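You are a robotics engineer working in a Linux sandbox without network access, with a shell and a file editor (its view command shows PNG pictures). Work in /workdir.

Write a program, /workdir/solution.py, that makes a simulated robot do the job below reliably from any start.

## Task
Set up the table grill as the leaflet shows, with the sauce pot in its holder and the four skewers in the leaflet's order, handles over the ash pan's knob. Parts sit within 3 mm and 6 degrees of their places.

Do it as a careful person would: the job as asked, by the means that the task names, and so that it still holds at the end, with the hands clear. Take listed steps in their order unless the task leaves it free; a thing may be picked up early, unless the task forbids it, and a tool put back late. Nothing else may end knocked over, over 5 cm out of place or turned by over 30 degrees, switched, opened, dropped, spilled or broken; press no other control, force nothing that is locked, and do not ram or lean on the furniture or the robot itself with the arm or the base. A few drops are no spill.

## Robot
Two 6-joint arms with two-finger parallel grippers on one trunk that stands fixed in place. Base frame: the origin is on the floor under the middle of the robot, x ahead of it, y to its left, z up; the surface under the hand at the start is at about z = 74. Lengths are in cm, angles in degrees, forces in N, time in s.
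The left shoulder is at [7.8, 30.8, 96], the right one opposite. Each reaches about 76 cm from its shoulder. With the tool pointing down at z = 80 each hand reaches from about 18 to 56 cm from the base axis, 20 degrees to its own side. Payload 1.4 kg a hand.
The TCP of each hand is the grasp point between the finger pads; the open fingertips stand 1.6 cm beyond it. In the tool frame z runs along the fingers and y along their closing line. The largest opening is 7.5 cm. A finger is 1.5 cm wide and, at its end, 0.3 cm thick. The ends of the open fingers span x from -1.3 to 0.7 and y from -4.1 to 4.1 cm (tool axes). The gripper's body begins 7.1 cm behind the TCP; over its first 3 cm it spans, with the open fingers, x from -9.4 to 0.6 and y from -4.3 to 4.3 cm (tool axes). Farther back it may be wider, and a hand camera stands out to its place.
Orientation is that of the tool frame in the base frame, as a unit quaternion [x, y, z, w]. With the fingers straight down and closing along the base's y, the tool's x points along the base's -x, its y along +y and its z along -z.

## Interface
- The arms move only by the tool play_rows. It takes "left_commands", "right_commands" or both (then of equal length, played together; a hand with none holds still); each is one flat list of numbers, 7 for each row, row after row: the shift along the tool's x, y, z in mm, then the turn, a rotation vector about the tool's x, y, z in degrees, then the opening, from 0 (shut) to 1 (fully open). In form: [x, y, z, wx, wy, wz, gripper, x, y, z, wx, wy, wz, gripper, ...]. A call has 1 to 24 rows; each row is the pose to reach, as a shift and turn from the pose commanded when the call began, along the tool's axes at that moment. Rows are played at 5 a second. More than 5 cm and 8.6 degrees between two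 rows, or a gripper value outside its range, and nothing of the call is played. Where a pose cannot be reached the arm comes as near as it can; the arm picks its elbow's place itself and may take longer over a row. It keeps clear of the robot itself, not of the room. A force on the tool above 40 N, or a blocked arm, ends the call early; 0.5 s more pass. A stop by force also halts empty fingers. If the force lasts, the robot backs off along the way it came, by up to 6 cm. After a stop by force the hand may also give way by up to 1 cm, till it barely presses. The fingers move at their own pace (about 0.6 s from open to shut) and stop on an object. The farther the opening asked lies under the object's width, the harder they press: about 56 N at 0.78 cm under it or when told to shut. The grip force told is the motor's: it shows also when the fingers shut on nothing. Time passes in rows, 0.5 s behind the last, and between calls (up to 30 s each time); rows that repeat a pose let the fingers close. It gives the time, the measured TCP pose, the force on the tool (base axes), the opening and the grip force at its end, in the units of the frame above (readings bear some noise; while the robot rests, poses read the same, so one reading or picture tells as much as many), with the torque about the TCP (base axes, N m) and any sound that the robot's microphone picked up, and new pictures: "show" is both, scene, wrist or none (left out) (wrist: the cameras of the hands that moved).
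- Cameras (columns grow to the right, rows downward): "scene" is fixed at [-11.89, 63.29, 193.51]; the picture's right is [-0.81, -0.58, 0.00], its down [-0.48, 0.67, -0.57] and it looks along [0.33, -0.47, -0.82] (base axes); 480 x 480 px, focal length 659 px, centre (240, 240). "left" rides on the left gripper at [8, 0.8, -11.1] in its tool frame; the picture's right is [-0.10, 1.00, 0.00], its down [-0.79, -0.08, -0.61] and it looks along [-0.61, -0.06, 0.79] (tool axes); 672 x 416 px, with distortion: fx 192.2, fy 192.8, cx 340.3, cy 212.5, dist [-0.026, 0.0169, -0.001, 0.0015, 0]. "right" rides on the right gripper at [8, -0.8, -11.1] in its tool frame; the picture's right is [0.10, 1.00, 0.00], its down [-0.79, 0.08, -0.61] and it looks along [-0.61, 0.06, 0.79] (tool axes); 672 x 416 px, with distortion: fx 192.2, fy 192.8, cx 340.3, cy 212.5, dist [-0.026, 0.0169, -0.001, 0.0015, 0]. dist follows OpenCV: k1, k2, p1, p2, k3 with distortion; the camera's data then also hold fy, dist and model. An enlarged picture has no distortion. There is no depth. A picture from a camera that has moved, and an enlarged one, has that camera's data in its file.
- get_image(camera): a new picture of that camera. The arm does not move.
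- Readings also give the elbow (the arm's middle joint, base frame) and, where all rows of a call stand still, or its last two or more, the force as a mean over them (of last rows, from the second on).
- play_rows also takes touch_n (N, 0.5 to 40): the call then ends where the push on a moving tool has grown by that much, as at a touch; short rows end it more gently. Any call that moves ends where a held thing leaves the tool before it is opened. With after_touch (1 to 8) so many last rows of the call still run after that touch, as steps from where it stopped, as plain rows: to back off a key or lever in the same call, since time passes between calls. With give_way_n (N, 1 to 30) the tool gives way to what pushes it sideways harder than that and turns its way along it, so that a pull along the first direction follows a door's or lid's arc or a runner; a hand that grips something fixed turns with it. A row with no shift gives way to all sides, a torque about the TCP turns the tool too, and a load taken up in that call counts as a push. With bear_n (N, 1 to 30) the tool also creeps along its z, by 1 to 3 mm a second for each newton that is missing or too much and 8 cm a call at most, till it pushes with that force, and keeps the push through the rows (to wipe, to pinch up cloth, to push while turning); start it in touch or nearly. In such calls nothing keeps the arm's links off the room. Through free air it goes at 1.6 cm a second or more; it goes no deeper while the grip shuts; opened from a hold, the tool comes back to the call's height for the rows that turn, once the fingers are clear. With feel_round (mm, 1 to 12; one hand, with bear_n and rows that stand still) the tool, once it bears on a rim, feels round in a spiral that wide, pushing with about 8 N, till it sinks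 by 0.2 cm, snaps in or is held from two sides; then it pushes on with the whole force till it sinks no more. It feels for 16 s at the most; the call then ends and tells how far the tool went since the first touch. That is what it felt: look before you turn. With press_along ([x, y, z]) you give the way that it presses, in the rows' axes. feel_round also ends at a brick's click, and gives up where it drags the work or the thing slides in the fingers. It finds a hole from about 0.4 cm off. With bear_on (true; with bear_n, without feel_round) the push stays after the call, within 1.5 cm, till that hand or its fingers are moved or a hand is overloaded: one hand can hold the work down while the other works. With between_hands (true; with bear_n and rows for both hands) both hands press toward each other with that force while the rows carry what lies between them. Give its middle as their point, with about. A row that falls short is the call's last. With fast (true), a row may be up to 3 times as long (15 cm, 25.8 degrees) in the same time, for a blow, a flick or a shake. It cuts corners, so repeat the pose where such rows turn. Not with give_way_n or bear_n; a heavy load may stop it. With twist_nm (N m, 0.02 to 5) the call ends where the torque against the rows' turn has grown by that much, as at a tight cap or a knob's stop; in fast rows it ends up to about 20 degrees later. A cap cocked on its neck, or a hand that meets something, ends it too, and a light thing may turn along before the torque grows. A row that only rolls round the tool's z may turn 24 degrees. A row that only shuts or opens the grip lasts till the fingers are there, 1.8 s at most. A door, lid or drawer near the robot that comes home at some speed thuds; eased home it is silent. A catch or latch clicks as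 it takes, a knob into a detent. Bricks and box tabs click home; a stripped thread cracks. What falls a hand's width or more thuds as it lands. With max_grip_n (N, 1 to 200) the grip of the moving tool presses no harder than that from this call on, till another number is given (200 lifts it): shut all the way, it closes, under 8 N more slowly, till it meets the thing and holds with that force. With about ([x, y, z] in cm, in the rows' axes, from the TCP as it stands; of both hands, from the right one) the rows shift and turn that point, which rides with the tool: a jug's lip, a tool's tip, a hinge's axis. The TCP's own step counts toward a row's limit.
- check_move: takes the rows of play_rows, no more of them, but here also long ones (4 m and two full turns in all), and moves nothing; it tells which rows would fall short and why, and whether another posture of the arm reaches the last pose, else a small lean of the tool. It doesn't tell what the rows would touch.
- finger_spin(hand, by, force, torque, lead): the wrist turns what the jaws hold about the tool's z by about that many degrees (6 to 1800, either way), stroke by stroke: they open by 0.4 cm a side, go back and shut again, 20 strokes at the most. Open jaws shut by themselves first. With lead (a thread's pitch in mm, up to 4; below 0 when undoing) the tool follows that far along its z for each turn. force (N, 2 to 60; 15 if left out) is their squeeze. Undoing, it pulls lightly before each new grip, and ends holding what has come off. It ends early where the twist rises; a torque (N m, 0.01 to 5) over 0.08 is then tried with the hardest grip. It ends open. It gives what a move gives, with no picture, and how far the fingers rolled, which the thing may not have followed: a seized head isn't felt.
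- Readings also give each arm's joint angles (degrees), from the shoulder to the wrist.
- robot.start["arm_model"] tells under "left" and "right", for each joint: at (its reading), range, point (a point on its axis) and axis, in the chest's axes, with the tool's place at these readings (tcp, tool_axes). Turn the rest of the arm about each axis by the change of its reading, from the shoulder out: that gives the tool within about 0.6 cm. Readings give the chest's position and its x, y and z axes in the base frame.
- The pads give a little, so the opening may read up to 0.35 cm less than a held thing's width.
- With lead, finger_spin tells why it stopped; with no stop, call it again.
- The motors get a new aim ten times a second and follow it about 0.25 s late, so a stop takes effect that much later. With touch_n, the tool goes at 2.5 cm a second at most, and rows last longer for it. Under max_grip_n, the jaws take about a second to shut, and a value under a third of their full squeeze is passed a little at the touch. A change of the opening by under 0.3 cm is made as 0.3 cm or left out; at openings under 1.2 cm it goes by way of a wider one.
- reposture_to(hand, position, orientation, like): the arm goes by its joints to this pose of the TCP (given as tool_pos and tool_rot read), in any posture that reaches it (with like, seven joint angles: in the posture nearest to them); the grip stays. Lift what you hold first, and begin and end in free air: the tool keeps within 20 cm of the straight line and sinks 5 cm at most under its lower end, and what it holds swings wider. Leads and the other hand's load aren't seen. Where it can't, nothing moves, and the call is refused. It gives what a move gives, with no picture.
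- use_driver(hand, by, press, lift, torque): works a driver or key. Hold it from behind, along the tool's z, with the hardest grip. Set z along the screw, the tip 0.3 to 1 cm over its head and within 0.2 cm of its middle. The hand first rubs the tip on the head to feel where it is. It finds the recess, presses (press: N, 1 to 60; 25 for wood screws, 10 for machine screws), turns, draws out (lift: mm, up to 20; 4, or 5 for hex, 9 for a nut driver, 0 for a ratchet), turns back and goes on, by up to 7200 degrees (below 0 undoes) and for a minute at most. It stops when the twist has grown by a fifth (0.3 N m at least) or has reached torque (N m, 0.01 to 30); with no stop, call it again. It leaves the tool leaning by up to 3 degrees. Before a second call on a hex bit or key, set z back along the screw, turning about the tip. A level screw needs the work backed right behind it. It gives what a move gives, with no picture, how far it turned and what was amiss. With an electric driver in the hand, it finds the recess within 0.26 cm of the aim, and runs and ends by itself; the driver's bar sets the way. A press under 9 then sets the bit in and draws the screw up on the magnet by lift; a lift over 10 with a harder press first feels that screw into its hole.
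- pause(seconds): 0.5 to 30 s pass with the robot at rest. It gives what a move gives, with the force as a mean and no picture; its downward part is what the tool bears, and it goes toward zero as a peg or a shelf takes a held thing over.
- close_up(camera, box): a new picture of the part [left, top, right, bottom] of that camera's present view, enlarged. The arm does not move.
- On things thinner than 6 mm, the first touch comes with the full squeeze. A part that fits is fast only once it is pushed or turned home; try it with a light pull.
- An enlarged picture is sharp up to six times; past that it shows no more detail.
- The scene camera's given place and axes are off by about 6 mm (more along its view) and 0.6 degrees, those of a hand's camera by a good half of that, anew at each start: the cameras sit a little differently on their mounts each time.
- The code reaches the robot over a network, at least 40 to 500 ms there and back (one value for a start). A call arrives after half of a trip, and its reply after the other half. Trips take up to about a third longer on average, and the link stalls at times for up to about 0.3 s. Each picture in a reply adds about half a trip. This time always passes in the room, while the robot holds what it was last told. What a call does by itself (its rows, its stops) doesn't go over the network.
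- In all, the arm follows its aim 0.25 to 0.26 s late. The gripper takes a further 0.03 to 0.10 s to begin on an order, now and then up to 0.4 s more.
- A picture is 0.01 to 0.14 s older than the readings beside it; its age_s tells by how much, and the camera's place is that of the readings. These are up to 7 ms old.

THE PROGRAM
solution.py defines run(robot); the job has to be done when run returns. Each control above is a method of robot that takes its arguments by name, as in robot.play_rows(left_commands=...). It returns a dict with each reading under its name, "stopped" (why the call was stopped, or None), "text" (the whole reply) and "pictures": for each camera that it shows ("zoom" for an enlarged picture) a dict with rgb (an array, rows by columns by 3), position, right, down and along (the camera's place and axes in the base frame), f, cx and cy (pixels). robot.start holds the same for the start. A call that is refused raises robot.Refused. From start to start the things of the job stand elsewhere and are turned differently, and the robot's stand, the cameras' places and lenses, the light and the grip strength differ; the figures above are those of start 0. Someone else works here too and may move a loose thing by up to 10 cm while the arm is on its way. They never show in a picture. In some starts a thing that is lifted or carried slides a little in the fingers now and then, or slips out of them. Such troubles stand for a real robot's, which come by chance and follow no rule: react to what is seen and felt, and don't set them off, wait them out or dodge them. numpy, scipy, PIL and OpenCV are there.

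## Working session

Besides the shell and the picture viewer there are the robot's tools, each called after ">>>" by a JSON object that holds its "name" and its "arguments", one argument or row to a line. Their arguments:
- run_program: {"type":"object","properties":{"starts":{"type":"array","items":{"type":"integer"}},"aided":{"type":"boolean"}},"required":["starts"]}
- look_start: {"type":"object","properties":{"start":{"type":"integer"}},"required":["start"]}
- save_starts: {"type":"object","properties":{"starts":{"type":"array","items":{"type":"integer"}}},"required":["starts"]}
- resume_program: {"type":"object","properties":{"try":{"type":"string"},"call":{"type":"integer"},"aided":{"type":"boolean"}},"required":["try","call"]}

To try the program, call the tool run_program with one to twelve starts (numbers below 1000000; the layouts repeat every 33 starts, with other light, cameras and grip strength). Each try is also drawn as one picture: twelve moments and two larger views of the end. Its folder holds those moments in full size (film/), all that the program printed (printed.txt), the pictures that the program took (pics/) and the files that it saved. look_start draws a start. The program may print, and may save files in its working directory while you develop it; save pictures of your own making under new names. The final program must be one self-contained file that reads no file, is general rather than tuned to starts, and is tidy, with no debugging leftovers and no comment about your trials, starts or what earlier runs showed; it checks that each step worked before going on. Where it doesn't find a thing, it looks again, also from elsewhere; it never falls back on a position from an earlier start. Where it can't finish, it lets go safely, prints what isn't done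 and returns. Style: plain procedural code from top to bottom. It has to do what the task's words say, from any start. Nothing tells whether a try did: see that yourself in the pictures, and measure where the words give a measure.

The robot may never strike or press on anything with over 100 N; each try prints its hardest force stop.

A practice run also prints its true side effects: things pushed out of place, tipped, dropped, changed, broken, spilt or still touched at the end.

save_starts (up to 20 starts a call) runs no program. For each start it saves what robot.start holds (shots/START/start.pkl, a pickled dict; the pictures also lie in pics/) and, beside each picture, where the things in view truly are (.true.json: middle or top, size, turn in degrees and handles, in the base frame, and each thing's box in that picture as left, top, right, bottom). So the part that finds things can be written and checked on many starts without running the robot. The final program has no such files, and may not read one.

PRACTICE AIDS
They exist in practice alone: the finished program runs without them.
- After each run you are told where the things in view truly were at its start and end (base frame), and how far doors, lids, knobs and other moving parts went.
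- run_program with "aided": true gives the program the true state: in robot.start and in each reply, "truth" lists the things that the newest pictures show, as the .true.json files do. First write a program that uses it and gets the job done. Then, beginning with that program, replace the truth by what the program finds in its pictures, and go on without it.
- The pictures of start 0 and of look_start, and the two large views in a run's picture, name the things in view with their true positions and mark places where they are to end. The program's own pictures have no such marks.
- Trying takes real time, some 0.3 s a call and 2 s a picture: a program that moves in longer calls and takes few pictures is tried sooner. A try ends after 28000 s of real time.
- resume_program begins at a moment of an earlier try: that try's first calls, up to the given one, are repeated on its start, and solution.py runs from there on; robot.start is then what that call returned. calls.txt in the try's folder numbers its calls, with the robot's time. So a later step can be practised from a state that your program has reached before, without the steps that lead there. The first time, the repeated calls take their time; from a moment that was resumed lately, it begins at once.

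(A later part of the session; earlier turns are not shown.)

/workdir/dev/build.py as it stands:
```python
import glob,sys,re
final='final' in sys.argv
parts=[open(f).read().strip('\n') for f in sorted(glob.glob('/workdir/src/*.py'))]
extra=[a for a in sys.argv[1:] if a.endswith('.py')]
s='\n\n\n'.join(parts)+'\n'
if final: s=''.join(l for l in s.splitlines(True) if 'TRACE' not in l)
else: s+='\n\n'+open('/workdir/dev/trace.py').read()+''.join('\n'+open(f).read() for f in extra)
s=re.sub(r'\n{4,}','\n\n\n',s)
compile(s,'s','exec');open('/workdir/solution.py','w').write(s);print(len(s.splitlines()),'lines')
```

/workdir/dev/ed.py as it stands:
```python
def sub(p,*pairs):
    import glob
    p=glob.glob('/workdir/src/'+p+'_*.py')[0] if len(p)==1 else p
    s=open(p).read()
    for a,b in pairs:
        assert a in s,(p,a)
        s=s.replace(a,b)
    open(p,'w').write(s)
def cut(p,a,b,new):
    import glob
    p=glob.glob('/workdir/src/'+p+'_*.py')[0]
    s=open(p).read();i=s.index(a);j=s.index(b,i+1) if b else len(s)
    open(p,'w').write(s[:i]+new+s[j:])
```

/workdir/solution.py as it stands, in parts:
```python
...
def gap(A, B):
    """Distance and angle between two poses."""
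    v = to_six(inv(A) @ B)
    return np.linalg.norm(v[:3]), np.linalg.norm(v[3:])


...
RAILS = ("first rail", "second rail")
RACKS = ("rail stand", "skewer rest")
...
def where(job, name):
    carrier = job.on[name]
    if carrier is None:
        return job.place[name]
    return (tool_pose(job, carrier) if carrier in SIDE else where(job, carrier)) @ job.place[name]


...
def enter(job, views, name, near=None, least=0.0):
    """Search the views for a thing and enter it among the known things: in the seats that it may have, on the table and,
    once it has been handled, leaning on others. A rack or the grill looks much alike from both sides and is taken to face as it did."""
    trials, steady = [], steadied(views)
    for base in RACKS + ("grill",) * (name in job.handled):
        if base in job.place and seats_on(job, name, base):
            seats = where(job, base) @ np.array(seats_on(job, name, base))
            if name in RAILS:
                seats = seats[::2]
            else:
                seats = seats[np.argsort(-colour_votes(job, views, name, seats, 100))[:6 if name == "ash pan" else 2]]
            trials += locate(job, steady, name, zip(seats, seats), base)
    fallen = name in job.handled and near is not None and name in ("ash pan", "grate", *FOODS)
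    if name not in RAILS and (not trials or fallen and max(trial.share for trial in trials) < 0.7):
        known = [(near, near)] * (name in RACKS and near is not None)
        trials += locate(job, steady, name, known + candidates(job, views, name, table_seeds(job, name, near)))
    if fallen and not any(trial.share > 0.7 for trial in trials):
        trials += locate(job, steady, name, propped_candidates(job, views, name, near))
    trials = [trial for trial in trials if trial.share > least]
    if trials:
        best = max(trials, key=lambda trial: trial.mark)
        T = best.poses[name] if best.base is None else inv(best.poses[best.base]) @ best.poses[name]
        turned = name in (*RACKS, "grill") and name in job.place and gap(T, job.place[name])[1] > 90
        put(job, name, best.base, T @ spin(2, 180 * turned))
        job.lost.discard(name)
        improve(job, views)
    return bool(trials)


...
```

```bash
cd /workdir && cat > /tmp/e.py <<'EOF'
from ed import *
sub('f',('''    for base in RACKS + ("grill",) * (name in job.handled):
''','''    delivered = name in job.handled
    if name in RAILS and delivered and not job.placings[name]:
        delivered = near is not None and gap(near, where(job, "grill"))[0] < 15
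    for base in RACKS + ("grill",) * bool(delivered):
'''))
EOF
dev/py /tmp/e.py; cp -r src dev/src_bak15; python3 dev/build.py final; cp solution.py dev/final_v3.py; awk 'length>140{print FILENAME": "FNR": "length}' solution.py; grep -n "TRACE\|truth\|open(\|pickle" solution.py; python3 -c "import ast;ast.parse(open('solution.py').read())"; diff dev/final_v2.py solution.py
```

```text
2529 lines
824a825,869
> def face_votes(views, name, poses, level, stride):
>     """For poses of a fallen rail, how well the outline of its upper face meets the pictures' edges."""
>     shape, votes = SHAPES[name], np.zeros(len(poses))
>     points, runs = (shape[key][shape["sharp"] & (np.abs(shape["points"][:, 1] - 0.15) < 0.01)][::stride] for key in ("points", "runs"))
>     for view, i in itertools.product(views, range(0, len(poses), 20000)):
>         camera, some = view["tool"] @ view["pictures"][0]["mount"], poses[i:i + 20000]
>         seen, along = in_camera(camera, some, points), in_camera(camera, some, runs, True)
>         votes[i:i + 20000] += sum(edge_scores(picture, level, seen, along).mean(1) for picture in view["pictures"])
>     return votes
> 
> 
> def toppled_seeds(job, name, near):
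>     """Poses near a place in which a rail may lie flat or lean on something."""
>     steps, lying = np.arange(-14, 14.1, 0.7), [spin(0, 90 + a) @ shift(0, 0, -3) for a in (0, -15, 15, -32, 32)]
>     spots = flats(near[0, 3] + steps, near[1, 3] + steps, yaw_of(near) + np.r_[-40:41:5, 140:221:5])
>     heights, seeds = relief(standing(job, [name, *job.lost])), []
>     for k, lean in enumerate(lying):
>         points = in_camera(np.eye(4), spots @ lean, SKIN[name][::2])
>         ground = under(heights, points)
>         lift = (ground - points[..., 2]).max(1)
>         propped = np.any((ground > TABLE + 0.1) & (points[..., 2] + lift[:, None] < ground + 0.7), 1)
>         seeds.append((spots @ lean + np.multiply.outer(lift, shift(0, 0, 1) - np.eye(4)))[propped | (k == 0)])
>     return np.concatenate(seeds)
> 
> 
> # Poses on the stand in which a rail has one pin in a hole, or both on its top.
> PERCHES = np.array([shift(pin, y, 0.4) @ from_six([0, 0, 0, roll, pin / 3, turn]) @ shift(-pin, 0, 0)
>                     for pin in (-11.8, 11.8) for y in (-2.2, 2.2) for roll in range(-12, 13, 4) for turn in range(-8, 9, 2)]
>                    + list(flats(np.linspace(-1.5, 1.5, 7), np.linspace(-3, 3, 13), range(-8, 9, 2), 2.0)))
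> 
> 
> def face_candidates(views, name, seeds, count):
>     """The likeliest poses of a fallen rail near the seeds. It mirrors all colours, so its edges must tell."""
>     seeds = seeds[np.argsort(-face_votes(views, name, seeds, 2, 3))[:5000]]
>     rng, middle, found = np.random.default_rng(0), shift(*SHAPES[name]["middle"]), []
>     for T in seeds[best_apart(seeds, face_votes(views, name, seeds, 2, 1), 6 * count, 1.5, 10)]:
>         for size, level in ((0.4, 2), (0.3, 1), (0.2, 1), (0.1, 1)):
>             steps = rng.normal(0, size, (200, 6)) * [1.5, 0.5, 1, 8, 4, 2] * (np.arange(200) > 0)[:, None]
>             poses = T @ middle @ np.array([from_six(step) for step in steps]) @ inv(middle)
>             votes = face_votes(views, name, poses, level, 1)
>             T = poses[votes.argmax()]
>         found.append((votes.max(), T))
>     return [(T, T) for _, T in sorted(found, key=lambda trial: -trial[0])[:count]]
> 
> 
911c956,959
<     for base in RACKS + ("grill",) * (name in job.handled):
---
>     delivered = name in job.handled
>     if name in RAILS and delivered and not job.placings[name]:
>         delivered = near is not None and gap(near, where(job, "grill"))[0] < 15
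>     for base in RACKS + ("grill",) * bool(delivered):
924a973,975
>     if name in RAILS and name in job.handled and near is not None and not any(trial.share > 0.72 for trial in trials):
>         for seeds, count in ((toppled_seeds(job, name, near), 4), (where(job, "rail stand") @ PERCHES, 2)):
>             trials += [trial for trial in locate(job, steady, name, face_candidates(views, name, seeds, count)) if trial.share > 0.67]
927c978
<         best = max(trials, key=lambda trial: trial.mark)
---
>         best = max(trials, key=lambda trial: trial.mark + 0.08 * (name in RAILS and trial.base is not None))
1021a1073,1074
>         grasps += [(shift(x, 0, 4.4) @ spin(0, side) @ pinch((0, 0, -0.3), h, t) @ shift(0, 0, -1.55), 3.16, 4.6, t / 15)
>                    for x in (-4.8, 4.8) for side in (-90, 90) for h in (0, 180) for t in (0, 12, 24)]
1034,1035c1087,1088
<     return [{"number": k, "pose": T, "width": width, "opening": opening, "release": min(width + slack, 7.5), "cost": cost}
<             for k, (T, width, opening, cost) in enumerate(grasps)]
---
>     return [{"number": k, "pose": T, "width": width, "opening": opening, "release": min(width + slack, 7.5), "cost": cost,
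>              "edgewise": name in RAILS and width > 1} for k, (T, width, opening, cost) in enumerate(grasps)]
1064a1118,1122
> def toppled(name, T):
>     """Whether this is a rail that lies on its side; it can then be pinched only from edge to edge."""
>     return name in RAILS and T[2, 2] < 0.77
> 
> 
1067c1125
<     costs = np.zeros((2, len(GRASPS[name]), len(poses)))
---
>     costs = np.full((2, len(GRASPS[name]), len(poses)), np.inf)
1068a1127,1128
>         if grasp["edgewise"] != toppled(name, poses[0]):
>             continue
1074c1134
<             costs[:, k, some] += crowding(grids, tools[some], grasp[opening])
---
>             costs[:, k, some] += crowding(grids, shift(0, 0, 0.8 * grasp["edgewise"]) @ tools[some], grasp[opening])
1136c1196
<     return SKIN[name] if name == "pot" else filled(low[0], high[0], low[1], high[1])
---
>     return SKIN[name] if name in ("pot", *RAILS) else filled(low[0], high[0], low[1], high[1])
1149a1210,1211
>     if name in RAILS:
>         spots = spots @ shift(0, 0, 0.38) @ spin(0, np.copysign(90, here[2, 1]))
1568c1630,1631
<         return [(nearest_seat(job, name) @ shift(0, 0, abs(a) / 7) @ spin(0, a) @ shift(0, 0, -abs(a) / 7), 0.08 + 0.05 * (a != 0))
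---
>         seat = min(seats_on(job, name, job.on[name]), key=lambda seat: np.dot(gap(seat, job.place[name]), (1, 0.05)))
>         return [(seat @ shift(0, 0, abs(a) / 7) @ spin(0, a) @ shift(0, 0, -abs(a) / 7), 0.08 + 0.05 * (a != 0))
1680c1743,1744
<         doubtful = [name for name in RAILS if job.on.get(name) == "grill" and load != "grill" and shares.get(name, [1])[0] < 0.55]
---
>         sockets = ("grill", "rail stand") if None in map(job.on.get, RAILS) else ("grill",)
>         doubtful = [name for name in RAILS if job.on.get(name) in sockets and load != "grill" and shares.get(name, [1])[0] < 0.55]
1892,1893c1956,1957
<     """A grasp has failed. Unless the thing is on the grill, it is to be sought anew, as it may only seem to be in that place."""
<     if job.on[name] != "grill":
---
>     """A grasp has failed. A thing on the table or in a rack is to be sought anew, as it may only seem to be in that place."""
>     if job.on[name] not in ("grill", *SIDE):
1905a1970,1976
>     if grasp["edgewise"]:
>         glide(job, hand, goal(job, hand, name, grasp["pose"], -0.5))
>     grip(job, hand, name, grasp)
> 
> 
> def grip(job, hand, name, grasp):
>     """Shut the fingers on a thing, and check by their opening that they have it."""
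2033c2104
<     if name in (*RAILS, *FOODS):
---
>     if name in (*RAILS, *FOODS) and not job.grasp[hand]["edgewise"]:
2054a2126,2188
> MEETINGS = np.concatenate([flats((30, 35, 40), (-6, 2, 10, 18), range(0, 360, 15), z) @ spin(0, roll) @ shift(0, 0, -4.4)
>                            for z in (94, 99) for roll in (-55, -45, 45, 55)])
> 
> 
> def meeting_costs(job, name, giver):
>     """The cost of passing a rail on in the air, for each grasp of the giver, each grasp of the other hand and each of the MEETINGS."""
>     taker, costs = OTHER[giver], np.full((2, len(GRASPS[name]), len(MEETINGS)), np.inf)
>     seating, racking = seating_costs(job, name, where(job, "grill")), rack_costs(job, name)[2]
>     onward = np.minimum(seating.min(2), racking.min(2) + SECOND_GRASP)[list(SIDE).index(taker)]
>     for k, grasp in enumerate(GRASPS[name]):
>         hand, tools = giver if grasp["edgewise"] else taker, MEETINGS @ grasp["pose"]
>         facing = 3 * (1 + tools[:, 1, 2] * SIDE[hand])
>         backs = (0, -6) if hand == giver else (0, -9)
>         costs[int(hand == taker), k] = facing + sum(reach_cost(job, hand, tools @ shift(0, 0, back), 0) for back in backs)
>     along = np.array([grasp["pose"][0, 3] for grasp in GRASPS[name]])
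>     pairs = np.where(np.abs(along[:, None] - along) > 8, onward, np.inf)
>     below = under(relief(standing(job, [name]), 3), spread_out(MEETINGS, SKIN[name])).max(1) - TABLE
>     return costs[0][:, None] + costs[1] + pairs[..., None] + below / 5
> 
> 
> def pass_on(job, name, meeting, grasp):
>     """Hold a rail out in the pose of the meeting, and take it over with the other hand."""
>     giver, taker = job.on[name], OTHER[job.on[name]]
>     go(job, giver, goal(job, giver, None, meeting))
>     watch(job, giver, [name])
>     job.opening[taker], job.grasp[taker] = 5.5, grasp
>     travel(job, taker, where(job, name) @ grasp["pose"] @ shift(0, 0, -9))
>     for back in (-4, 0):
>         reach(job, taker, where(job, name) @ grasp["pose"] @ shift(0, 0, back), (0.4, 0.4), 2)
>         if back:
>             look(job, taker, [name])
>     grip(job, taker, name, grasp)
>     set_fingers(job, giver, 6)
>     glide(job, giver, tool_pose(job, giver) @ shift(0, 0, -6), 0.5)
>     set_fingers(job, giver, 7.5)
>     watch(job, taker, [name])
> 
> 
> def raise_rail(job, name):
>     """Pinch a toppled rail from edge to edge and pass it to the other hand, which can then hold it upright.
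> 
>     If only the first hand could place it, it is laid down within reach of the other. An upright rail beside it is placed first.
>     """
>     other = RAILS[name == RAILS[0]]
>     if job.on[name] is None and job.on[other] == "rail stand" and gap(where(job, name), where(job, other))[0] < 9:
>         cost, hand, grasp, seat, _ = route(job, other)
>         if np.isfinite(cost):
>             pick(job, hand, other, grasp)
>             return lower_into(job, hand, "grill", seat)
>     meetings = {hand: meeting_costs(job, name, hand) for hand in SIDE}
>     passing = np.array([meetings[hand].min((1, 2)) for hand in SIDE])
>     cost, hand, k = cheapest(lifting_costs(job, name) + passing)
>     if np.isfinite(cost):
>         second, meeting = np.unravel_index(meetings[hand][k].argmin(), meetings[hand][k].shape)
>         pick(job, hand, name, GRASPS[name][k])
>         return pass_on(job, name, MEETINGS[meeting], GRASPS[name][second])
>     cost, hand, grasp, spot = parking(job, name, passing[..., None])
>     if not np.isfinite(cost):
>         raise failed_grasp(job, name, "cannot get at")
>     pick(job, hand, name, grasp)
>     return set_down(job, hand, spot)
> 
> 
2279a2414,2415
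>     if job.grasp[job.on[name]]["edgewise"] if job.on[name] in SIDE else toppled(name, where(job, name)):
>         return raise_rail(job, name)
```

```bash
cd /workdir && cat > /tmp/e.py <<'EOF'
from ed import *
sub('f',('''    for base in RACKS + ("grill",) * bool(delivered):
''','''    for base in (*RACKS, "grill") if delivered else RACKS:
'''),
('''    """Search the views for a thing and enter it among the known things: in the seats that it may have, on the table and,
    once it has been handled, leaning on others. A rack or the grill looks much alike from both sides and is taken to face as it did."""
''','''    """Search the views for a thing and enter it among the known things: in the seats that it may have, on the table and,
    once it has been handled, leaning on others.

    From afar the grill's wall passes for a rail, so a rail is sought there only once it has been carried there. A rack or the
    grill looks much alike from both sides and is taken to face as it did.
    """
'''))
EOF
dev/py /tmp/e.py; rm -rf dev/src_bak15; cp -r src dev/src_bak15; python3 dev/build.py final; cp solution.py dev/final_v3.py; awk 'length>140{print FILENAME": "FNR": "length}' solution.py; python3 -c "import solution; print('imports')"; rm -rf __pycache__; cat dev/measure.py; head -3 /tmp/m43.txt
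```

```text
2533 lines
imports
# measure.py FILE: each line "start | grill x y z turn | pan | grate | rail | rail | sausage | maize | pepper | cheese | pot" from the printed end truth
import sys,numpy as np
N=['pan','grate','rail','rail','saus','maize','pepper','cheese','pot']
for l in open(sys.argv[1]):
    if not l.strip(): continue
    c=l.split('|'); v=[np.array(x.split(),float) for x in c[1:]]; g=v[0]
    def errs(a):
        cs,sn=np.cos(np.radians(a)),np.sin(np.radians(a)); o=[]
        for k,p in enumerate(v[1:]):
            d=p[:2]-g[:2]; q=np.array([cs*d[0]+sn*d[1]+3.05,-sn*d[0]+cs*d[1],p[2]-74])
            s=[(0,-2.15,2.8),(0,0,6.2),(0,5*np.sign(q[1]),10),(0,5*np.sign(q[1]),10),(-7.2,-3.45,11.73),(-2.4,-3.45,11.73),(2.4,-3.45,11.73),(7.2,-3.45,11.73),(16,0,7.2)][k]
            o.append(np.linalg.norm(q-s))
        return np.array(o)
    a=min(g[3]+np.linspace(-.5,.5,11),key=lambda a:(errs(a)**2).sum()); e=errs(a)
    t=[abs((p[3]-g[3]+90)%180-90) for p in v[1:9]]
    print(c[0],' '.join('%s %.2f%s'%(n,x,'!!' if x>0.3 else '') for n,x in zip(N,e)),'| worst %.2f cm, %d deg'%(e.max(),max(t)))
324|44.7 -14.4 78.6 -39|41.1 -14.3 76.8 -39|42.4 -12.6 80.2 -39|39.2 -16.3 84.0 -39|45.4 -8.6 84.0 -39|34.5 -10.6 85.7 -39|38.2 -13.6 85.7 -39|42.0 -16.6 85.7 -39|45.8 -19.7 85.7 -39|54.9 -22.5 81.2 -141
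325|44.2 -5.0 78.6 -51|40.6 -4.0 76.8 -51|42.3 -2.6 80.2 -51|46.2 0.5 84.0 -51|38.4 -5.7 84.0 -51|35.0 0.7 85.7 -51|38.1 -2.9 85.7 -51|41.1 -6.7 85.7 -51|44.1 -10.4 85.7 -51|52.4 -15.1 81.2 -109
326|45.3 -15.2 78.6 -55|41.9 -14.1 76.8 -55|43.7 -12.7 80.2 125|39.4 -15.5 84.0 -55|47.7 -9.9 84.0 -56|36.7 -8.8 85.7 -55|39.4 -12.7 85.7 -55|42.1 -16.6 85.7 -55|44.8 -20.6 85.7 -56|52.7 -26.0 81.2 92
```

>>> {"name": "run_program", "arguments": {
  "starts": [349,350,351,352,353,354,355,356,369,370,371,372],
  "aided": false
}}

```text
start 349: the program ran to its end; ended at 1508 s after 611 calls; force stops 0; side effects: none; picture: runs/047_start349/film.png
truly, at the start (base frame, cm): table grill middle [48.9, 4.7, 78.6], turned 2.0 degrees; ash pan middle [40.8, 22.2, 75.4], turned 5.0 degrees; fire grate middle [64.1, 27.2, 75.6], turned -16.0 degrees; notched rail middle [48.1, 51.1, 77.4], turned -17.0 degrees; notched rail middle [46.8, 46.9, 77.4], turned -17.0 degrees; sausage skewer middle [50.2, -22.2, 77.3], turned -98.0 degrees; maize skewer middle [51.6, -12.7, 77.3], turned -98.0 degrees; pepper skewer middle [49.5, -27.0, 77.3], turned -98.0 degrees; cheese skewer middle [50.9, -17.5, 77.3], turned -98.0 degrees; sauce pot middle [34.1, -10.0, 76.2], turned -155.0 degrees; rail stand middle [47.4, 49.0, 75.0], turned -107.0 degrees; skewer rest middle [54.0, -20.3, 76.3], turned -98.0 degrees
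truly, at the end (base frame, cm): table grill middle [45.9, 8.0, 78.6], turned -98.0 degrees; ash pan middle [44.1, 11.2, 76.8], turned -98.0 degrees; fire grate middle [46.4, 11.1, 80.2], turned -98.0 degrees; notched rail middle [51.2, 10.3, 84.0], turned -98.0 degrees; notched rail middle [41.3, 11.7, 84.0], turned 82.0 degrees; sausage skewer middle [43.8, 18.5, 85.7], turned -98.0 degrees; maize skewer middle [43.3, 13.8, 85.7], turned -98.0 degrees; pepper skewer middle [42.6, 9.2, 85.7], turned -98.0 degrees; cheese skewer middle [41.9, 4.4, 85.7], turned -98.0 degrees; sauce pot middle [44.1, -4.7, 81.2], turned 154.0 degrees; rail stand middle [46.8, 48.8, 75.0], turned -108.0 degrees
The grill is set up.

start 350: the program ran to its end; ended at 1177 s after 565 calls; force stops 0; side effects: none; picture: runs/047_start350/film.png
truly, at the start (base frame, cm): table grill middle [46.9, -33.2, 78.6], turned -80.0 degrees; ash pan middle [38.9, -4.0, 75.4], turned 91.0 degrees; fire grate middle [59.1, -4.1, 75.6], turned -97.0 degrees; notched rail middle [55.1, 16.1, 77.4], turned 6.0 degrees; notched rail middle [55.6, 11.7, 77.4], turned 6.0 degrees; sausage skewer middle [34.1, -66.9, 77.3], turned -85.0 degrees; maize skewer middle [33.2, -57.3, 77.3], turned -85.0 degrees; pepper skewer middle [34.6, -71.6, 77.3], turned -85.0 degrees; cheese skewer middle [33.7, -62.1, 77.3], turned -85.0 degrees; sauce pot middle [30.8, -42.1, 76.2], turned 153.0 degrees; skewer rest middle [37.3, -64.1, 76.3], turned -85.0 degrees; rail stand middle [55.3, 13.9, 75.0], turned -84.0 degrees
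truly, at the end (base frame, cm): table grill middle [43.8, -19.6, 78.6], turned -59.0 degrees; ash pan middle [40.4, -18.2, 76.8], turned -59.0 degrees; fire grate middle [42.2, -17.0, 80.2], turned -59.0 degrees; notched rail middle [46.4, -14.4, 84.0], turned -59.0 degrees; notched rail middle [37.9, -19.6, 84.0], turned -59.0 degrees; sausage skewer middle [35.4, -12.6, 85.7], turned -59.0 degrees; maize skewer middle [37.9, -16.7, 85.7], turned -59.0 degrees; pepper skewer middle [40.5, -20.7, 85.7], turned -59.0 degrees; cheese skewer middle [42.9, -24.9, 85.7], turned -59.0 degrees; sauce pot middle [50.7, -30.7, 81.2], turned -102.0 degrees; skewer rest middle [37.3, -64.2, 76.3], turned -85.0 degrees
The grill is set up.

start 351: the program ran to its end; ended at 1376 s after 619 calls; force stops 0; side effects: none; picture: runs/047_start351/film.png
truly, at the start (base frame, cm): table grill middle [46.8, -17.1, 78.6], turned -106.0 degrees; ash pan middle [47.7, 9.8, 75.4], turned -90.0 degrees; fire grate middle [67.1, 1.9, 75.6], turned 103.0 degrees; notched rail middle [49.0, 29.9, 77.4], turned 20.0 degrees; notched rail middle [50.5, 25.8, 77.4], turned 20.0 degrees; sausage skewer middle [47.3, -51.8, 77.3], turned -85.0 degrees; maize skewer middle [46.5, -42.2, 77.3], turned -85.0 degrees; pepper skewer middle [47.8, -56.6, 77.3], turned -85.0 degrees; cheese skewer middle [46.9, -47.0, 77.3], turned -85.0 degrees; sauce pot middle [51.6, -67.7, 76.2], turned 150.0 degrees; rail stand middle [49.8, 27.9, 75.0], turned -70.0 degrees; skewer rest middle [50.6, -49.1, 76.3], turned -85.0 degrees
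truly, at the end (base frame, cm): table grill middle [45.3, -17.0, 78.6], turned -65.0 degrees; ash pan middle [42.0, -15.1, 76.8], turned -66.0 degrees; fire grate middle [44.0, -14.3, 80.2], turned -66.0 degrees; notched rail middle [48.5, -12.1, 84.0], turned -66.0 degrees; notched rail middle [39.4, -16.2, 84.0], turned -66.0 degrees; sausage skewer middle [37.8, -9.1, 85.7], turned -65.0 degrees; maize skewer middle [39.9, -13.3, 85.7], turned -65.0 degrees; pepper skewer middle [41.7, -17.9, 85.7], turned -65.0 degrees; cheese skewer middle [43.8, -22.2, 85.7], turned -66.0 degrees; sauce pot middle [50.8, -28.7, 81.2], turned -127.0 degrees; rail stand middle [48.9, 27.8, 75.0], turned -71.0 degrees; skewer rest middle [50.6, -49.1, 76.3], turned -85.0 degrees
The grill is set up.

start 352: the program ran to its end; ended at 1496 s after 702 calls; force stops 0; side effects: none; picture: runs/047_start352/film.png
truly, at the start (base frame, cm): table grill middle [51.3, -23.9, 78.6], turned 167.0 degrees; ash pan middle [40.9, 1.0, 75.4], turned 30.0 degrees; fire grate middle [67.5, -3.9, 75.6], turned 2.0 degrees; notched rail middle [48.0, 20.0, 77.4], turned 0.0 degrees; notched rail middle [48.0, 15.6, 77.4], turned 0.0 degrees; sausage skewer middle [45.5, -60.7, 77.3], turned -90.0 degrees; maize skewer middle [45.5, -51.1, 77.3], turned -90.0 degrees; pepper skewer middle [45.5, -65.5, 77.3], turned -90.0 degrees; cheese skewer middle [45.5, -55.9, 77.3], turned -90.0 degrees; sauce pot middle [55.3, -38.7, 76.2], turned 144.0 degrees; rail stand middle [48.0, 17.8, 75.0], turned -90.0 degrees; skewer rest middle [49.0, -58.3, 76.3], turned -90.0 degrees
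truly, at the end (base frame, cm): table grill middle [46.1, -23.1, 78.6], turned -37.0 degrees; ash pan middle [42.5, -23.1, 76.8], turned -37.0 degrees; fire grate middle [43.6, -21.1, 80.2], turned -37.0 degrees; notched rail middle [46.5, -17.2, 84.0], turned -37.0 degrees; notched rail middle [40.5, -25.2, 84.0], turned -37.0 degrees; sausage skewer middle [35.7, -19.6, 85.7], turned -37.0 degrees; maize skewer middle [39.6, -22.5, 85.7], turned -37.0 degrees; pepper skewer middle [43.3, -25.4, 85.7], turned -37.0 degrees; cheese skewer middle [47.2, -28.3, 85.7], turned 143.0 degrees; sauce pot middle [56.6, -30.8, 81.2], turned 102.0 degrees; skewer rest middle [49.0, -58.2, 76.3], turned -90.0 degrees
Setback: the first rail is not seen where it was
Setback: the maize has slipped out of the fingers
Setback: the cheese has slipped out of the fingers
The grill is set up.

start 353: the program ran to its end; ended at 1322 s after 607 calls; force stops 0; side effects: none; picture: runs/047_start353/film.png
truly, at the start (base frame, cm): table grill middle [42.2, -9.4, 78.6], turned 175.0 degrees; ash pan middle [32.0, 10.6, 75.4], turned -109.0 degrees; fire grate middle [59.7, 13.5, 75.6], turned -38.0 degrees; notched rail middle [43.6, 33.6, 77.4], turned 8.0 degrees; notched rail middle [44.3, 29.2, 77.4], turned 8.0 degrees; sausage skewer middle [30.6, -52.8, 77.3], turned -103.0 degrees; maize skewer middle [31.0, -29.5, 75.4], turned -48.0 degrees; pepper skewer middle [29.5, -57.4, 77.3], turned -103.0 degrees; cheese skewer middle [31.7, -48.1, 77.3], turned -103.0 degrees; sauce pot middle [50.2, -35.9, 76.2], turned -6.0 degrees; skewer rest middle [34.5, -51.2, 76.3], turned -103.0 degrees; rail stand middle [43.9, 31.4, 75.0], turned -82.0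 degrees
truly, at the end (base frame, cm): table grill middle [42.9, -15.2, 78.6], turned -45.0 degrees; ash pan middle [39.4, -14.8, 76.8], turned -45.0 degrees; fire grate middle [40.8, -13.2, 80.2], turned -45.0 degrees; notched rail middle [37.2, -16.6, 84.0], turned -45.0 degrees; notched rail middle [44.2, -9.5, 84.0], turned -45.0 degrees; sausage skewer middle [33.1, -10.5, 85.7], turned -45.0 degrees; maize skewer middle [36.7, -13.9, 85.7], turned 136.0 degrees; pepper skewer middle [40.0, -17.2, 85.7], turned -45.0 degrees; cheese skewer middle [43.4, -20.6, 85.7], turned -45.0 degrees; sauce pot middle [52.3, -24.3, 81.2], turned -56.0 degrees; skewer rest middle [34.5, -51.2, 76.3], turned -103.0 degrees; rail stand middle [43.0, 31.3, 75.0], turned -82.0 degrees
The grill is set up.

start 354: the program ran to its end; ended at 1575 s after 725 calls; force stops 0; side effects: none; picture: runs/047_start354/film.png
truly, at the start (base frame, cm): table grill middle [48.5, 2.2, 78.6], turned 11.0 degrees; ash pan middle [38.8, 24.9, 75.4], turned 108.0 degrees; fire grate middle [62.9, 26.8, 75.6], turned -146.0 degrees; notched rail middle [50.0, 46.2, 77.4], turned -2.0 degrees; notched rail middle [49.9, 41.8, 77.4], turned -2.0 degrees; sausage skewer middle [48.7, -23.0, 77.3], turned -97.0 degrees; maize skewer middle [49.9, -13.5, 77.3], turned -97.0 degrees; pepper skewer middle [48.1, -27.7, 77.3], turned -97.0 degrees; cheese skewer middle [49.3, -18.2, 77.3], turned -97.0 degrees; sauce pot middle [32.9, -14.1, 76.2], turned -120.0 degrees; rail stand middle [49.9, 44.0, 75.0], turned -92.0 degrees; skewer rest middle [52.4, -21.0, 76.3], turned -97.0 degrees
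truly, at the end (base frame, cm): table grill middle [38.6, 8.4, 78.6], turned -70.0 degrees; ash pan middle [35.5, 10.6, 76.8], turned -70.0 degrees; fire grate middle [37.6, 11.1, 80.2], turned 110.0 degrees; notched rail middle [32.9, 9.5, 84.0], turned -70.0 degrees; notched rail middle [42.3, 12.9, 84.0], turned -70.0 degrees; sausage skewer middle [31.8, 16.8, 85.7], turned -70.0 degrees; maize skewer middle [33.6, 12.4, 85.7], turned -70.0 degrees; pepper skewer middle [35.1, 7.8, 85.7], turned -70.0 degrees; cheese skewer middle [36.7, 3.3, 85.7], turned -70.0 degrees; sauce pot middle [43.1, -3.7, 81.2], turned 12.0 degrees; rail stand middle [50.3, 44.0, 75.0], turned -92.0 degrees
The grill is set up.

start 355: the program ran to its end; ended at 1260 s after 607 calls; force stops 0; side effects: none; picture: runs/047_start355/film.png
truly, at the start (base frame, cm): table grill middle [50.0, -8.1, 78.6], turned -90.0 degrees; ash pan middle [38.1, 23.8, 75.4], turned -90.0 degrees; fire grate middle [63.4, 21.0, 75.6], turned -57.0 degrees; notched rail middle [48.0, 40.0, 77.4], turned 0.0 degrees; notched rail middle [48.0, 35.6, 77.4], turned 0.0 degrees; sausage skewer middle [45.5, -40.7, 77.3], turned -90.0 degrees; maize skewer middle [45.5, -31.1, 77.3], turned -90.0 degrees; pepper skewer middle [45.5, -45.5, 77.3], turned -90.0 degrees; cheese skewer middle [45.5, -35.9, 77.3], turned -90.0 degrees; sauce pot middle [32.7, -14.9, 76.2], turned 158.0 degrees; rail stand middle [48.0, 37.8, 75.0], turned -90.0 degrees
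truly, at the end (base frame, cm): table grill middle [47.0, -5.1, 78.6], turned -71.0 degrees; ash pan middle [43.9, -2.7, 76.8], turned -71.0 degrees; fire grate middle [46.1, -2.0, 80.2], turned -72.0 degrees; notched rail middle [50.7, -0.5, 84.0], turned -72.0 degrees; notched rail middle [41.3, -3.7, 84.0], turned -71.0 degrees; sausage skewer middle [40.5, 3.7, 85.7], turned -72.0 degrees; maize skewer middle [41.9, -0.9, 85.7], turned -71.0 degrees; pepper skewer middle [43.6, -5.5, 85.7], turned -72.0 degrees; cheese skewer middle [45.1, -10.1, 85.7], turned -72.0 degrees; sauce pot middle [51.2, -17.3, 81.2], turned 155.0 degrees; rail stand middle [47.6, 37.8, 75.0], turned -90.0 degrees; skewer rest middle [49.0, -38.3, 76.3], turned -90.0 degrees
The grill is set up.

start 356: the program ran to its end; ended at 1329 s after 629 calls; force stops 0; side effects: none; picture: runs/047_start356/film.png
truly, at the start (base frame, cm): table grill middle [57.2, -24.2, 78.6], turned -90.0 degrees; ash pan middle [51.7, 6.4, 75.4], turned 8.0 degrees; fire grate middle [74.3, 4.9, 75.6], turned 177.0 degrees; notched rail middle [54.2, 24.5, 77.4], turned -7.0 degrees; notched rail middle [53.7, 20.2, 77.4], turned -7.0 degrees; sausage skewer middle [46.9, -59.1, 77.3], turned -110.0 degrees; maize skewer middle [50.2, -50.0, 77.3], turned -110.0 degrees; pepper skewer middle [45.3, -63.6, 77.3], turned -110.0 degrees; cheese skewer middle [48.5, -54.6, 77.3], turned -110.0 degrees; sauce pot middle [43.9, -36.2, 76.2], turned 112.0 degrees; rail stand middle [53.9, 22.3, 75.0], turned -97.0 degrees; skewer rest middle [51.0, -58.0, 76.3], turned -110.0 degrees
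truly, at the end (base frame, cm): table grill middle [49.6, -17.0, 78.6], turned -70.0 degrees; ash pan middle [46.6, -14.9, 76.8], turned -70.0 degrees; fire grate middle [48.6, -14.1, 80.2], turned 111.0 degrees; notched rail middle [43.9, -15.8, 84.0], turned -70.0 degrees; notched rail middle [53.3, -12.4, 84.0], turned -70.0 degrees; sausage skewer middle [43.0, -8.5, 85.7], turned -70.0 degrees; maize skewer middle [44.5, -13.0, 85.7], turned -70.0 degrees; pepper skewer middle [46.1, -17.5, 85.7], turned -70.0 degrees; cheese skewer middle [47.8, -22.0, 85.7], turned -70.0 degrees; sauce pot middle [54.2, -29.1, 81.2], turned 16.0 degrees; rail stand middle [52.7, 22.6, 75.0], turned -97.0 degrees; skewer rest middle [51.0, -58.0, 76.3], turned -110.0 degrees
Setback: the fingers do not get round the ash pan
The grill is set up.

start 369: the program ran to its end; ended at 1025 s after 491 calls; force stops 0; side effects: none; picture: runs/047_start369/film.png
truly, at the start (base frame, cm): table grill middle [47.8, -9.2, 78.6], turned 2.0 degrees; ash pan middle [34.6, 7.9, 75.4], turned -90.0 degrees; fire grate middle [61.6, 14.5, 75.6], turned 54.0 degrees; notched rail middle [41.9, 39.7, 77.4], turned 2.0 degrees; notched rail middle [42.1, 35.3, 77.4], turned 2.0 degrees; sausage skewer middle [36.3, -49.1, 77.3], turned -80.0 degrees; maize skewer middle [34.6, -39.6, 77.3], turned -80.0 degrees; pepper skewer middle [37.1, -53.8, 77.3], turned -80.0 degrees; cheese skewer middle [35.4, -44.4, 77.3], turned -80.0 degrees; sauce pot middle [38.7, -28.8, 76.2], turned -17.0 degrees; rail stand middle [42.0, 37.5, 75.0], turned -88.0 degrees; skewer rest middle [39.3, -46.1, 76.3], turned -80.0 degrees; leaflet middle [70.5, -41.0, 87.3], turned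 -84.0 degrees
truly, at the end (base frame, cm): table grill middle [45.4, -11.9, 78.6], turned -78.0 degrees; ash pan middle [42.7, -9.2, 76.8], turned -78.0 degrees; fire grate middle [44.8, -8.8, 80.2], turned 102.0 degrees; notched rail middle [49.7, -7.9, 84.0], turned -78.0 degrees; notched rail middle [40.0, -9.9, 84.0], turned -78.0 degrees; sausage skewer middle [40.0, -2.6, 85.7], turned -78.0 degrees; maize skewer middle [40.9, -7.2, 85.7], turned -78.0 degrees; pepper skewer middle [42.0, -11.9, 85.7], turned -78.0 degrees; cheese skewer middle [42.9, -16.6, 85.7], turned -78.0 degrees; sauce pot middle [48.1, -24.5, 81.2], turned -86.0 degrees; skewer rest middle [39.3, -46.1, 76.3], turned -80.0 degrees; rail stand middle [41.7, 37.4, 75.0], turned -88.0 degrees; leaflet middle [70.5, -41.0, 87.3], turned -84.0 degrees
Setback: the ash pan is not seen where it was
The grill is set up.

start 370: the program ran to its end; ended at 1324 s after 580 calls; force stops 0; side effects: none; picture: runs/047_start370/film.png
truly, at the start (base frame, cm): table grill middle [56.6, -8.4, 78.6], turned 83.0 degrees; ash pan middle [43.1, 18.3, 75.4], turned -90.0 degrees; fire grate middle [61.3, 21.2, 75.6], turned -106.0 degrees; notched rail middle [52.6, 43.4, 77.4], turned 0.0 degrees; notched rail middle [52.6, 39.0, 77.4], turned 0.0 degrees; sausage skewer middle [45.1, -43.3, 77.3], turned -87.0 degrees; maize skewer middle [44.5, -33.7, 77.3], turned -87.0 degrees; pepper skewer middle [45.4, -48.1, 77.3], turned -87.0 degrees; cheese skewer middle [44.8, -38.5, 77.3], turned -87.0 degrees; sauce pot middle [34.9, -7.8, 76.2], turned 171.0 degrees; skewer rest middle [48.4, -40.7, 76.3], turned -87.0 degrees; rail stand middle [52.6, 41.2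, 75.0], turned -90.0 degrees
truly, at the end (base frame, cm): table grill middle [45.0, -10.5, 78.6], turned -81.0 degrees; ash pan middle [42.4, -7.6, 76.8], turned -81.0 degrees; fire grate middle [44.5, -7.5, 80.2], turned -81.0 degrees; notched rail middle [49.5, -6.7, 84.0], turned -81.0 degrees; notched rail middle [39.6, -8.2, 84.0], turned -81.0 degrees; sausage skewer middle [43.8, -36.0, 78.7], turned 92.0 degrees; maize skewer middle [44.5, -33.6, 77.3], turned -86.0 degrees; pepper skewer middle [45.4, -48.1, 77.3], turned -87.0 degrees; cheese skewer middle [44.8, -38.6, 77.3], turned -87.0 degrees; sauce pot middle [47.2, -23.2, 81.2], turned -117.0 degrees; skewer rest middle [48.4, -40.7, 76.3], turned -87.0 degrees; rail stand middle [51.7, 41.0, 75.0], turned -90.0 degrees
Setback: the ash pan has slipped out of the fingers
Setback: the grate is not seen where it was
Setback: the sausage has slipped out of the fingers
Setback: the sausage has slipped out of the fingers
Setback: the sausage cannot be brought to its place
Setback: the sausage cannot be brought to its place
Setback: the sausage cannot be brought to its place
Setback: the sausage cannot be brought to its place
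Setback: the sausage cannot be brought to its place
Setback: the sausage cannot be brought to its place
Setback: the sausage cannot be brought to its place
Setback: the sausage cannot be brought to its place
Setback: the sausage cannot be brought to its place
Setback: the sausage cannot be brought to its place
Setback: the sausage cannot be brought to its place
Setback: the sausage cannot be brought to its place
Setback: the sausage cannot be brought to its place
Setback: the sausage cannot be brought to its place
Not in place: sausage, maize, pepper, cheese

start 371: the program ran to its end; ended at 1319 s after 566 calls; force stops 0; side effects: none; picture: runs/047_start371/film.png
truly, at the start (base frame, cm): table grill middle [42.5, -9.1, 78.6], turned 175.0 degrees; ash pan middle [33.9, 11.8, 75.4], turned -177.0 degrees; fire grate middle [57.6, 15.4, 75.6], turned -157.0 degrees; notched rail middle [50.5, 36.4, 77.4], turned 10.0 degrees; notched rail middle [51.3, 32.1, 77.4], turned 10.0 degrees; sausage skewer middle [45.3, -47.1, 77.3], turned -102.0 degrees; maize skewer middle [47.3, -37.7, 77.3], turned -102.0 degrees; pepper skewer middle [44.3, -51.8, 77.3], turned -102.0 degrees; cheese skewer middle [46.3, -42.4, 77.3], turned -102.0 degrees; sauce pot middle [38.6, -28.0, 76.2], turned 153.0 degrees; rail stand middle [50.9, 34.3, 75.0], turned -80.0 degrees; skewer rest middle [49.2, -45.5, 76.3], turned -102.0 degrees
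truly, at the end (base frame, cm): table grill middle [47.1, -12.1, 78.6], turned -66.0 degrees; ash pan middle [43.9, -10.2, 76.8], turned -66.0 degrees; fire grate middle [45.8, -9.3, 80.2], turned 113.0 degrees; notched rail middle [41.3, -11.3, 84.0], turned -66.0 degrees; notched rail middle [50.5, -7.3, 84.0], turned -66.0 degrees; sausage skewer middle [39.8, -4.1, 85.7], turned -66.0 degrees; maize skewer middle [41.7, -8.5, 85.7], turned -66.0 degrees; pepper skewer middle [43.6, -12.9, 85.7], turned -66.0 degrees; cheese skewer middle [45.6, -17.3, 85.7], turned -66.0 degrees; sauce pot middle [52.4, -23.9, 81.2], turned 75.0 degrees; rail stand middle [50.0, 34.2, 75.0], turned -79.0 degrees; skewer rest middle [49.2, -45.5, 76.3], turned -102.0 degrees
The grill is set up.

start 372: the program ran to its end; ended at 1424 s after 572 calls; force stops 0; side effects: none; picture: runs/047_start372/film.png
truly, at the start (base frame, cm): table grill middle [51.0, -17.9, 78.6], turned -19.0 degrees; ash pan middle [39.5, 9.4, 75.4], turned 98.0 degrees; fire grate middle [63.4, 5.4, 75.6], turned 5.0 degrees; notched rail middle [57.1, 30.3, 77.4], turned -6.0 degrees; notched rail middle [56.6, 25.9, 77.4], turned -6.0 degrees; sausage skewer middle [52.0, -46.0, 77.3], turned -118.0 degrees; maize skewer middle [56.5, -37.5, 77.3], turned -118.0 degrees; pepper skewer middle [49.8, -50.2, 77.3], turned -118.0 degrees; cheese skewer middle [54.3, -41.7, 77.3], turned -118.0 degrees; sauce pot middle [38.7, -33.5, 76.2], turned 99.0 degrees; rail stand middle [56.9, 28.1, 75.0], turned -96.0 degrees; skewer rest middle [56.2, -45.4, 76.3], turned -118.0 degrees
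truly, at the end (base frame, cm): table grill middle [46.0, -12.4, 78.6], turned -61.0 degrees; ash pan middle [42.6, -10.7, 76.8], turned -61.0 degrees; fire grate middle [44.6, -9.7, 80.2], turned -61.0 degrees; notched rail middle [48.9, -7.3, 84.0], turned -62.0 degrees; notched rail middle [40.2, -12.1, 84.0], turned -61.0 degrees; sausage skewer middle [38.0, -5.0, 85.7], turned -62.0 degrees; maize skewer middle [40.3, -9.3, 85.7], turned -62.0 degrees; pepper skewer middle [42.7, -13.5, 85.7], turned -62.0 degrees; cheese skewer middle [44.9, -17.6, 85.7], turned -61.0 degrees; sauce pot middle [52.3, -23.8, 81.2], turned 39.0 degrees; skewer rest middle [56.2, -45.4, 76.3], turned -118.0 degrees; rail stand middle [55.9, 28.1, 75.0], turned -96.0 degrees
The grill is set up.
```

```bash
cd /workdir && cmp solution.py dev/final_v3.py && cat > /tmp/m47.txt <<'EOF'
349|45.9 8.0 78.6 -98|44.1 11.2 76.8 -98|46.4 11.1 80.2 -98|51.2 10.3 84.0 -98|41.3 11.7 84.0 82|43.8 18.5 85.7 -98|43.3 13.8 85.7 -98|42.6 9.2 85.7 -98|41.9 4.4 85.7 -98|44.1 -4.7 81.2 154
350|43.8 -19.6 78.6 -59|40.4 -18.2 76.8 -59|42.2 -17.0 80.2 -59|46.4 -14.4 84.0 -59|37.9 -19.6 84.0 -59|35.4 -12.6 85.7 -59|37.9 -16.7 85.7 -59|40.5 -20.7 85.7 -59|42.9 -24.9 85.7 -59|50.7 -30.7 81.2 -102
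351|45.3 -17.0 78.6 -65|42.0 -15.1 76.8 -66|44.0 -14.3 80.2 -66|48.5 -12.1 84.0 -66|39.4 -16.2 84.0 -66|37.8 -9.1 85.7 -65|39.9 -13.3 85.7 -65|41.7 -17.9 85.7 -65|43.8 -22.2 85.7 -66|50.8 -28.7 81.2 -127
352|46.1 -23.1 78.6 -37|42.5 -23.1 76.8 -37|43.6 -21.1 80.2 -37|46.5 -17.2 84.0 -37|40.5 -25.2 84.0 -37|35.7 -19.6 85.7 -37|39.6 -22.5 85.7 -37|43.3 -25.4 85.7 -37|47.2 -28.3 85.7 143|56.6 -30.8 81.2 102
353|42.9 -15.2 78.6 -45|39.4 -14.8 76.8 -45|40.8 -13.2 80.2 -45|37.2 -16.6 84.0 -45|44.2 -9.5 84.0 -45|33.1 -10.5 85.7 -45|36.7 -13.9 85.7 136|40.0 -17.2 85.7 -45|43.4 -20.6 85.7 -45|52.3 -24.3 81.2 -56
354|38.6 8.4 78.6 -70|35.5 10.6 76.8 -70|37.6 11.1 80.2 110|32.9 9.5 84.0 -70|42.3 12.9 84.0 -70|31.8 16.8 85.7 -70|33.6 12.4 85.7 -70|35.1 7.8 85.7 -70|36.7 3.3 85.7 -70|43.1 -3.7 81.2 12
355|47.0 -5.1 78.6 -71|43.9 -2.7 76.8 -71|46.1 -2.0 80.2 -72|50.7 -0.5 84.0 -72|41.3 -3.7 84.0 -71|40.5 3.7 85.7 -72|41.9 -0.9 85.7 -71|43.6 -5.5 85.7 -72|45.1 -10.1 85.7 -72|51.2 -17.3 81.2 155
356|49.6 -17.0 78.6 -70|46.6 -14.9 76.8 -70|48.6 -14.1 80.2 111|43.9 -15.8 84.0 -70|53.3 -12.4 84.0 -70|43.0 -8.5 85.7 -70|44.5 -13.0 85.7 -70|46.1 -17.5 85.7 -70|47.8 -22.0 85.7 -70|54.2 -29.1 81.2 16
369|45.4 -11.9 78.6 -78|42.7 -9.2 76.8 -78|44.8 -8.8 80.2 102|49.7 -7.9 84.0 -78|40.0 -9.9 84.0 -78|40.0 -2.6 85.7 -78|40.9 -7.2 85.7 -78|42.0 -11.9 85.7 -78|42.9 -16.6 85.7 -78|48.1 -24.5 81.2 -86
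371|47.1 -12.1 78.6 -66|43.9 -10.2 76.8 -66|45.8 -9.3 80.2 113|41.3 -11.3 84.0 -66|50.5 -7.3 84.0 -66|39.8 -4.1 85.7 -66|41.7 -8.5 85.7 -66|43.6 -12.9 85.7 -66|45.6 -17.3 85.7 -66|52.4 -23.9 81.2 75
372|46.0 -12.4 78.6 -61|42.6 -10.7 76.8 -61|44.6 -9.7 80.2 -61|48.9 -7.3 84.0 -62|40.2 -12.1 84.0 -61|38.0 -5.0 85.7 -62|40.3 -9.3 85.7 -62|42.7 -13.5 85.7 -62|44.9 -17.6 85.7 -61|52.3 -23.8 81.2 39
EOF
python3 dev/measure.py /tmp/m47.txt; ls runs/047_start370/pics | tail -12; tail -60 runs/047_start370/calls.txt | cut -c1-160 | head -30
```

```text
349 pan 0.14 grate 0.12 rail 0.08 rail 0.06 saus 0.15 maize 0.11 pepper 0.10 cheese 0.06 pot 0.14 | worst 0.15 cm, 0 deg
350 pan 0.08 grate 0.01 rail 0.07 rail 0.04 saus 0.12 maize 0.13 pepper 0.15 cheese 0.14 pot 0.15 | worst 0.15 cm, 0 deg
351 pan 0.08 grate 0.08 rail 0.08 rail 0.14 saus 0.09 maize 0.19 pepper 0.20 cheese 0.10 pot 0.11 | worst 0.20 cm, 1 deg
352 pan 0.17 grate 0.18 rail 0.18 rail 0.17 saus 0.17 maize 0.12 pepper 0.22 cheese 0.16 pot 0.16 | worst 0.22 cm, 0 deg
353 pan 0.27 grate 0.16 rail 0.03 rail 0.03 saus 0.08 maize 0.12 pepper 0.04 cheese 0.06 pot 0.17 | worst 0.27 cm, 1 deg
354 pan 0.08 grate 0.17 rail 0.06 rail 0.10 saus 0.06 maize 0.13 pepper 0.05 cheese 0.09 pot 0.08 | worst 0.17 cm, 0 deg
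355 pan 0.21 grate 0.22 rail 0.14 rail 0.09 saus 0.18 maize 0.16 pepper 0.11 cheese 0.07 pot 0.12 | worst 0.22 cm, 1 deg
356 pan 0.07 grate 0.05 rail 0.05 rail 0.05 saus 0.14 maize 0.06 pepper 0.08 cheese 0.09 pot 0.21 | worst 0.21 cm, 1 deg
369 pan 0.15 grate 0.11 rail 0.02 rail 0.11 saus 0.07 maize 0.07 pepper 0.13 cheese 0.08 pot 0.13 | worst 0.15 cm, 0 deg
371 pan 0.02 grate 0.07 rail 0.04 rail 0.07 saus 0.04 maize 0.05 pepper 0.09 cheese 0.04 pot 0.07 | worst 0.09 cm, 1 deg
372 pan 0.08 grate 0.07 rail 0.03 rail 0.06 saus 0.09 maize 0.07 pepper 0.05 cheese 0.12 pot 0.09 | worst 0.12 cm, 1 deg
625_right.json
625_right.png
626_zoom.json
626_zoom.png
627_zoom.json
627_zoom.png
630_right.json
630_right.png
631_zoom.json
631_zoom.png
632_zoom.json
632_zoom.png
521 1192.0 s get_image
522 1192.2 s close_up
523 1192.5 s close_up
524 1199.1 s play_rows
525 1202.8 s play_rows
526 1202.9 s get_image
527 1203.2 s close_up
528 1203.4 s close_up
529 1210.2 s play_rows
530 1213.9 s play_rows
531 1214.1 s get_image
532 1214.3 s close_up
533 1214.5 s close_up
534 1221.0 s play_rows
535 1224.6 s play_rows
536 1224.8 s get_image
537 1225.0 s close_up
538 1225.3 s close_up
539 1231.8 s play_rows
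540 1235.5 s play_rows
541 1235.6 s get_image
542 1235.9 s close_up
543 1236.1 s close_up
544 1242.5 s play_rows
545 1246.3 s play_rows
546 1246.5 s get_image
547 1246.7 s close_up
548 1247.0 s close_up
549 1253.7 s play_rows
550 1257.4 s play_rows
```

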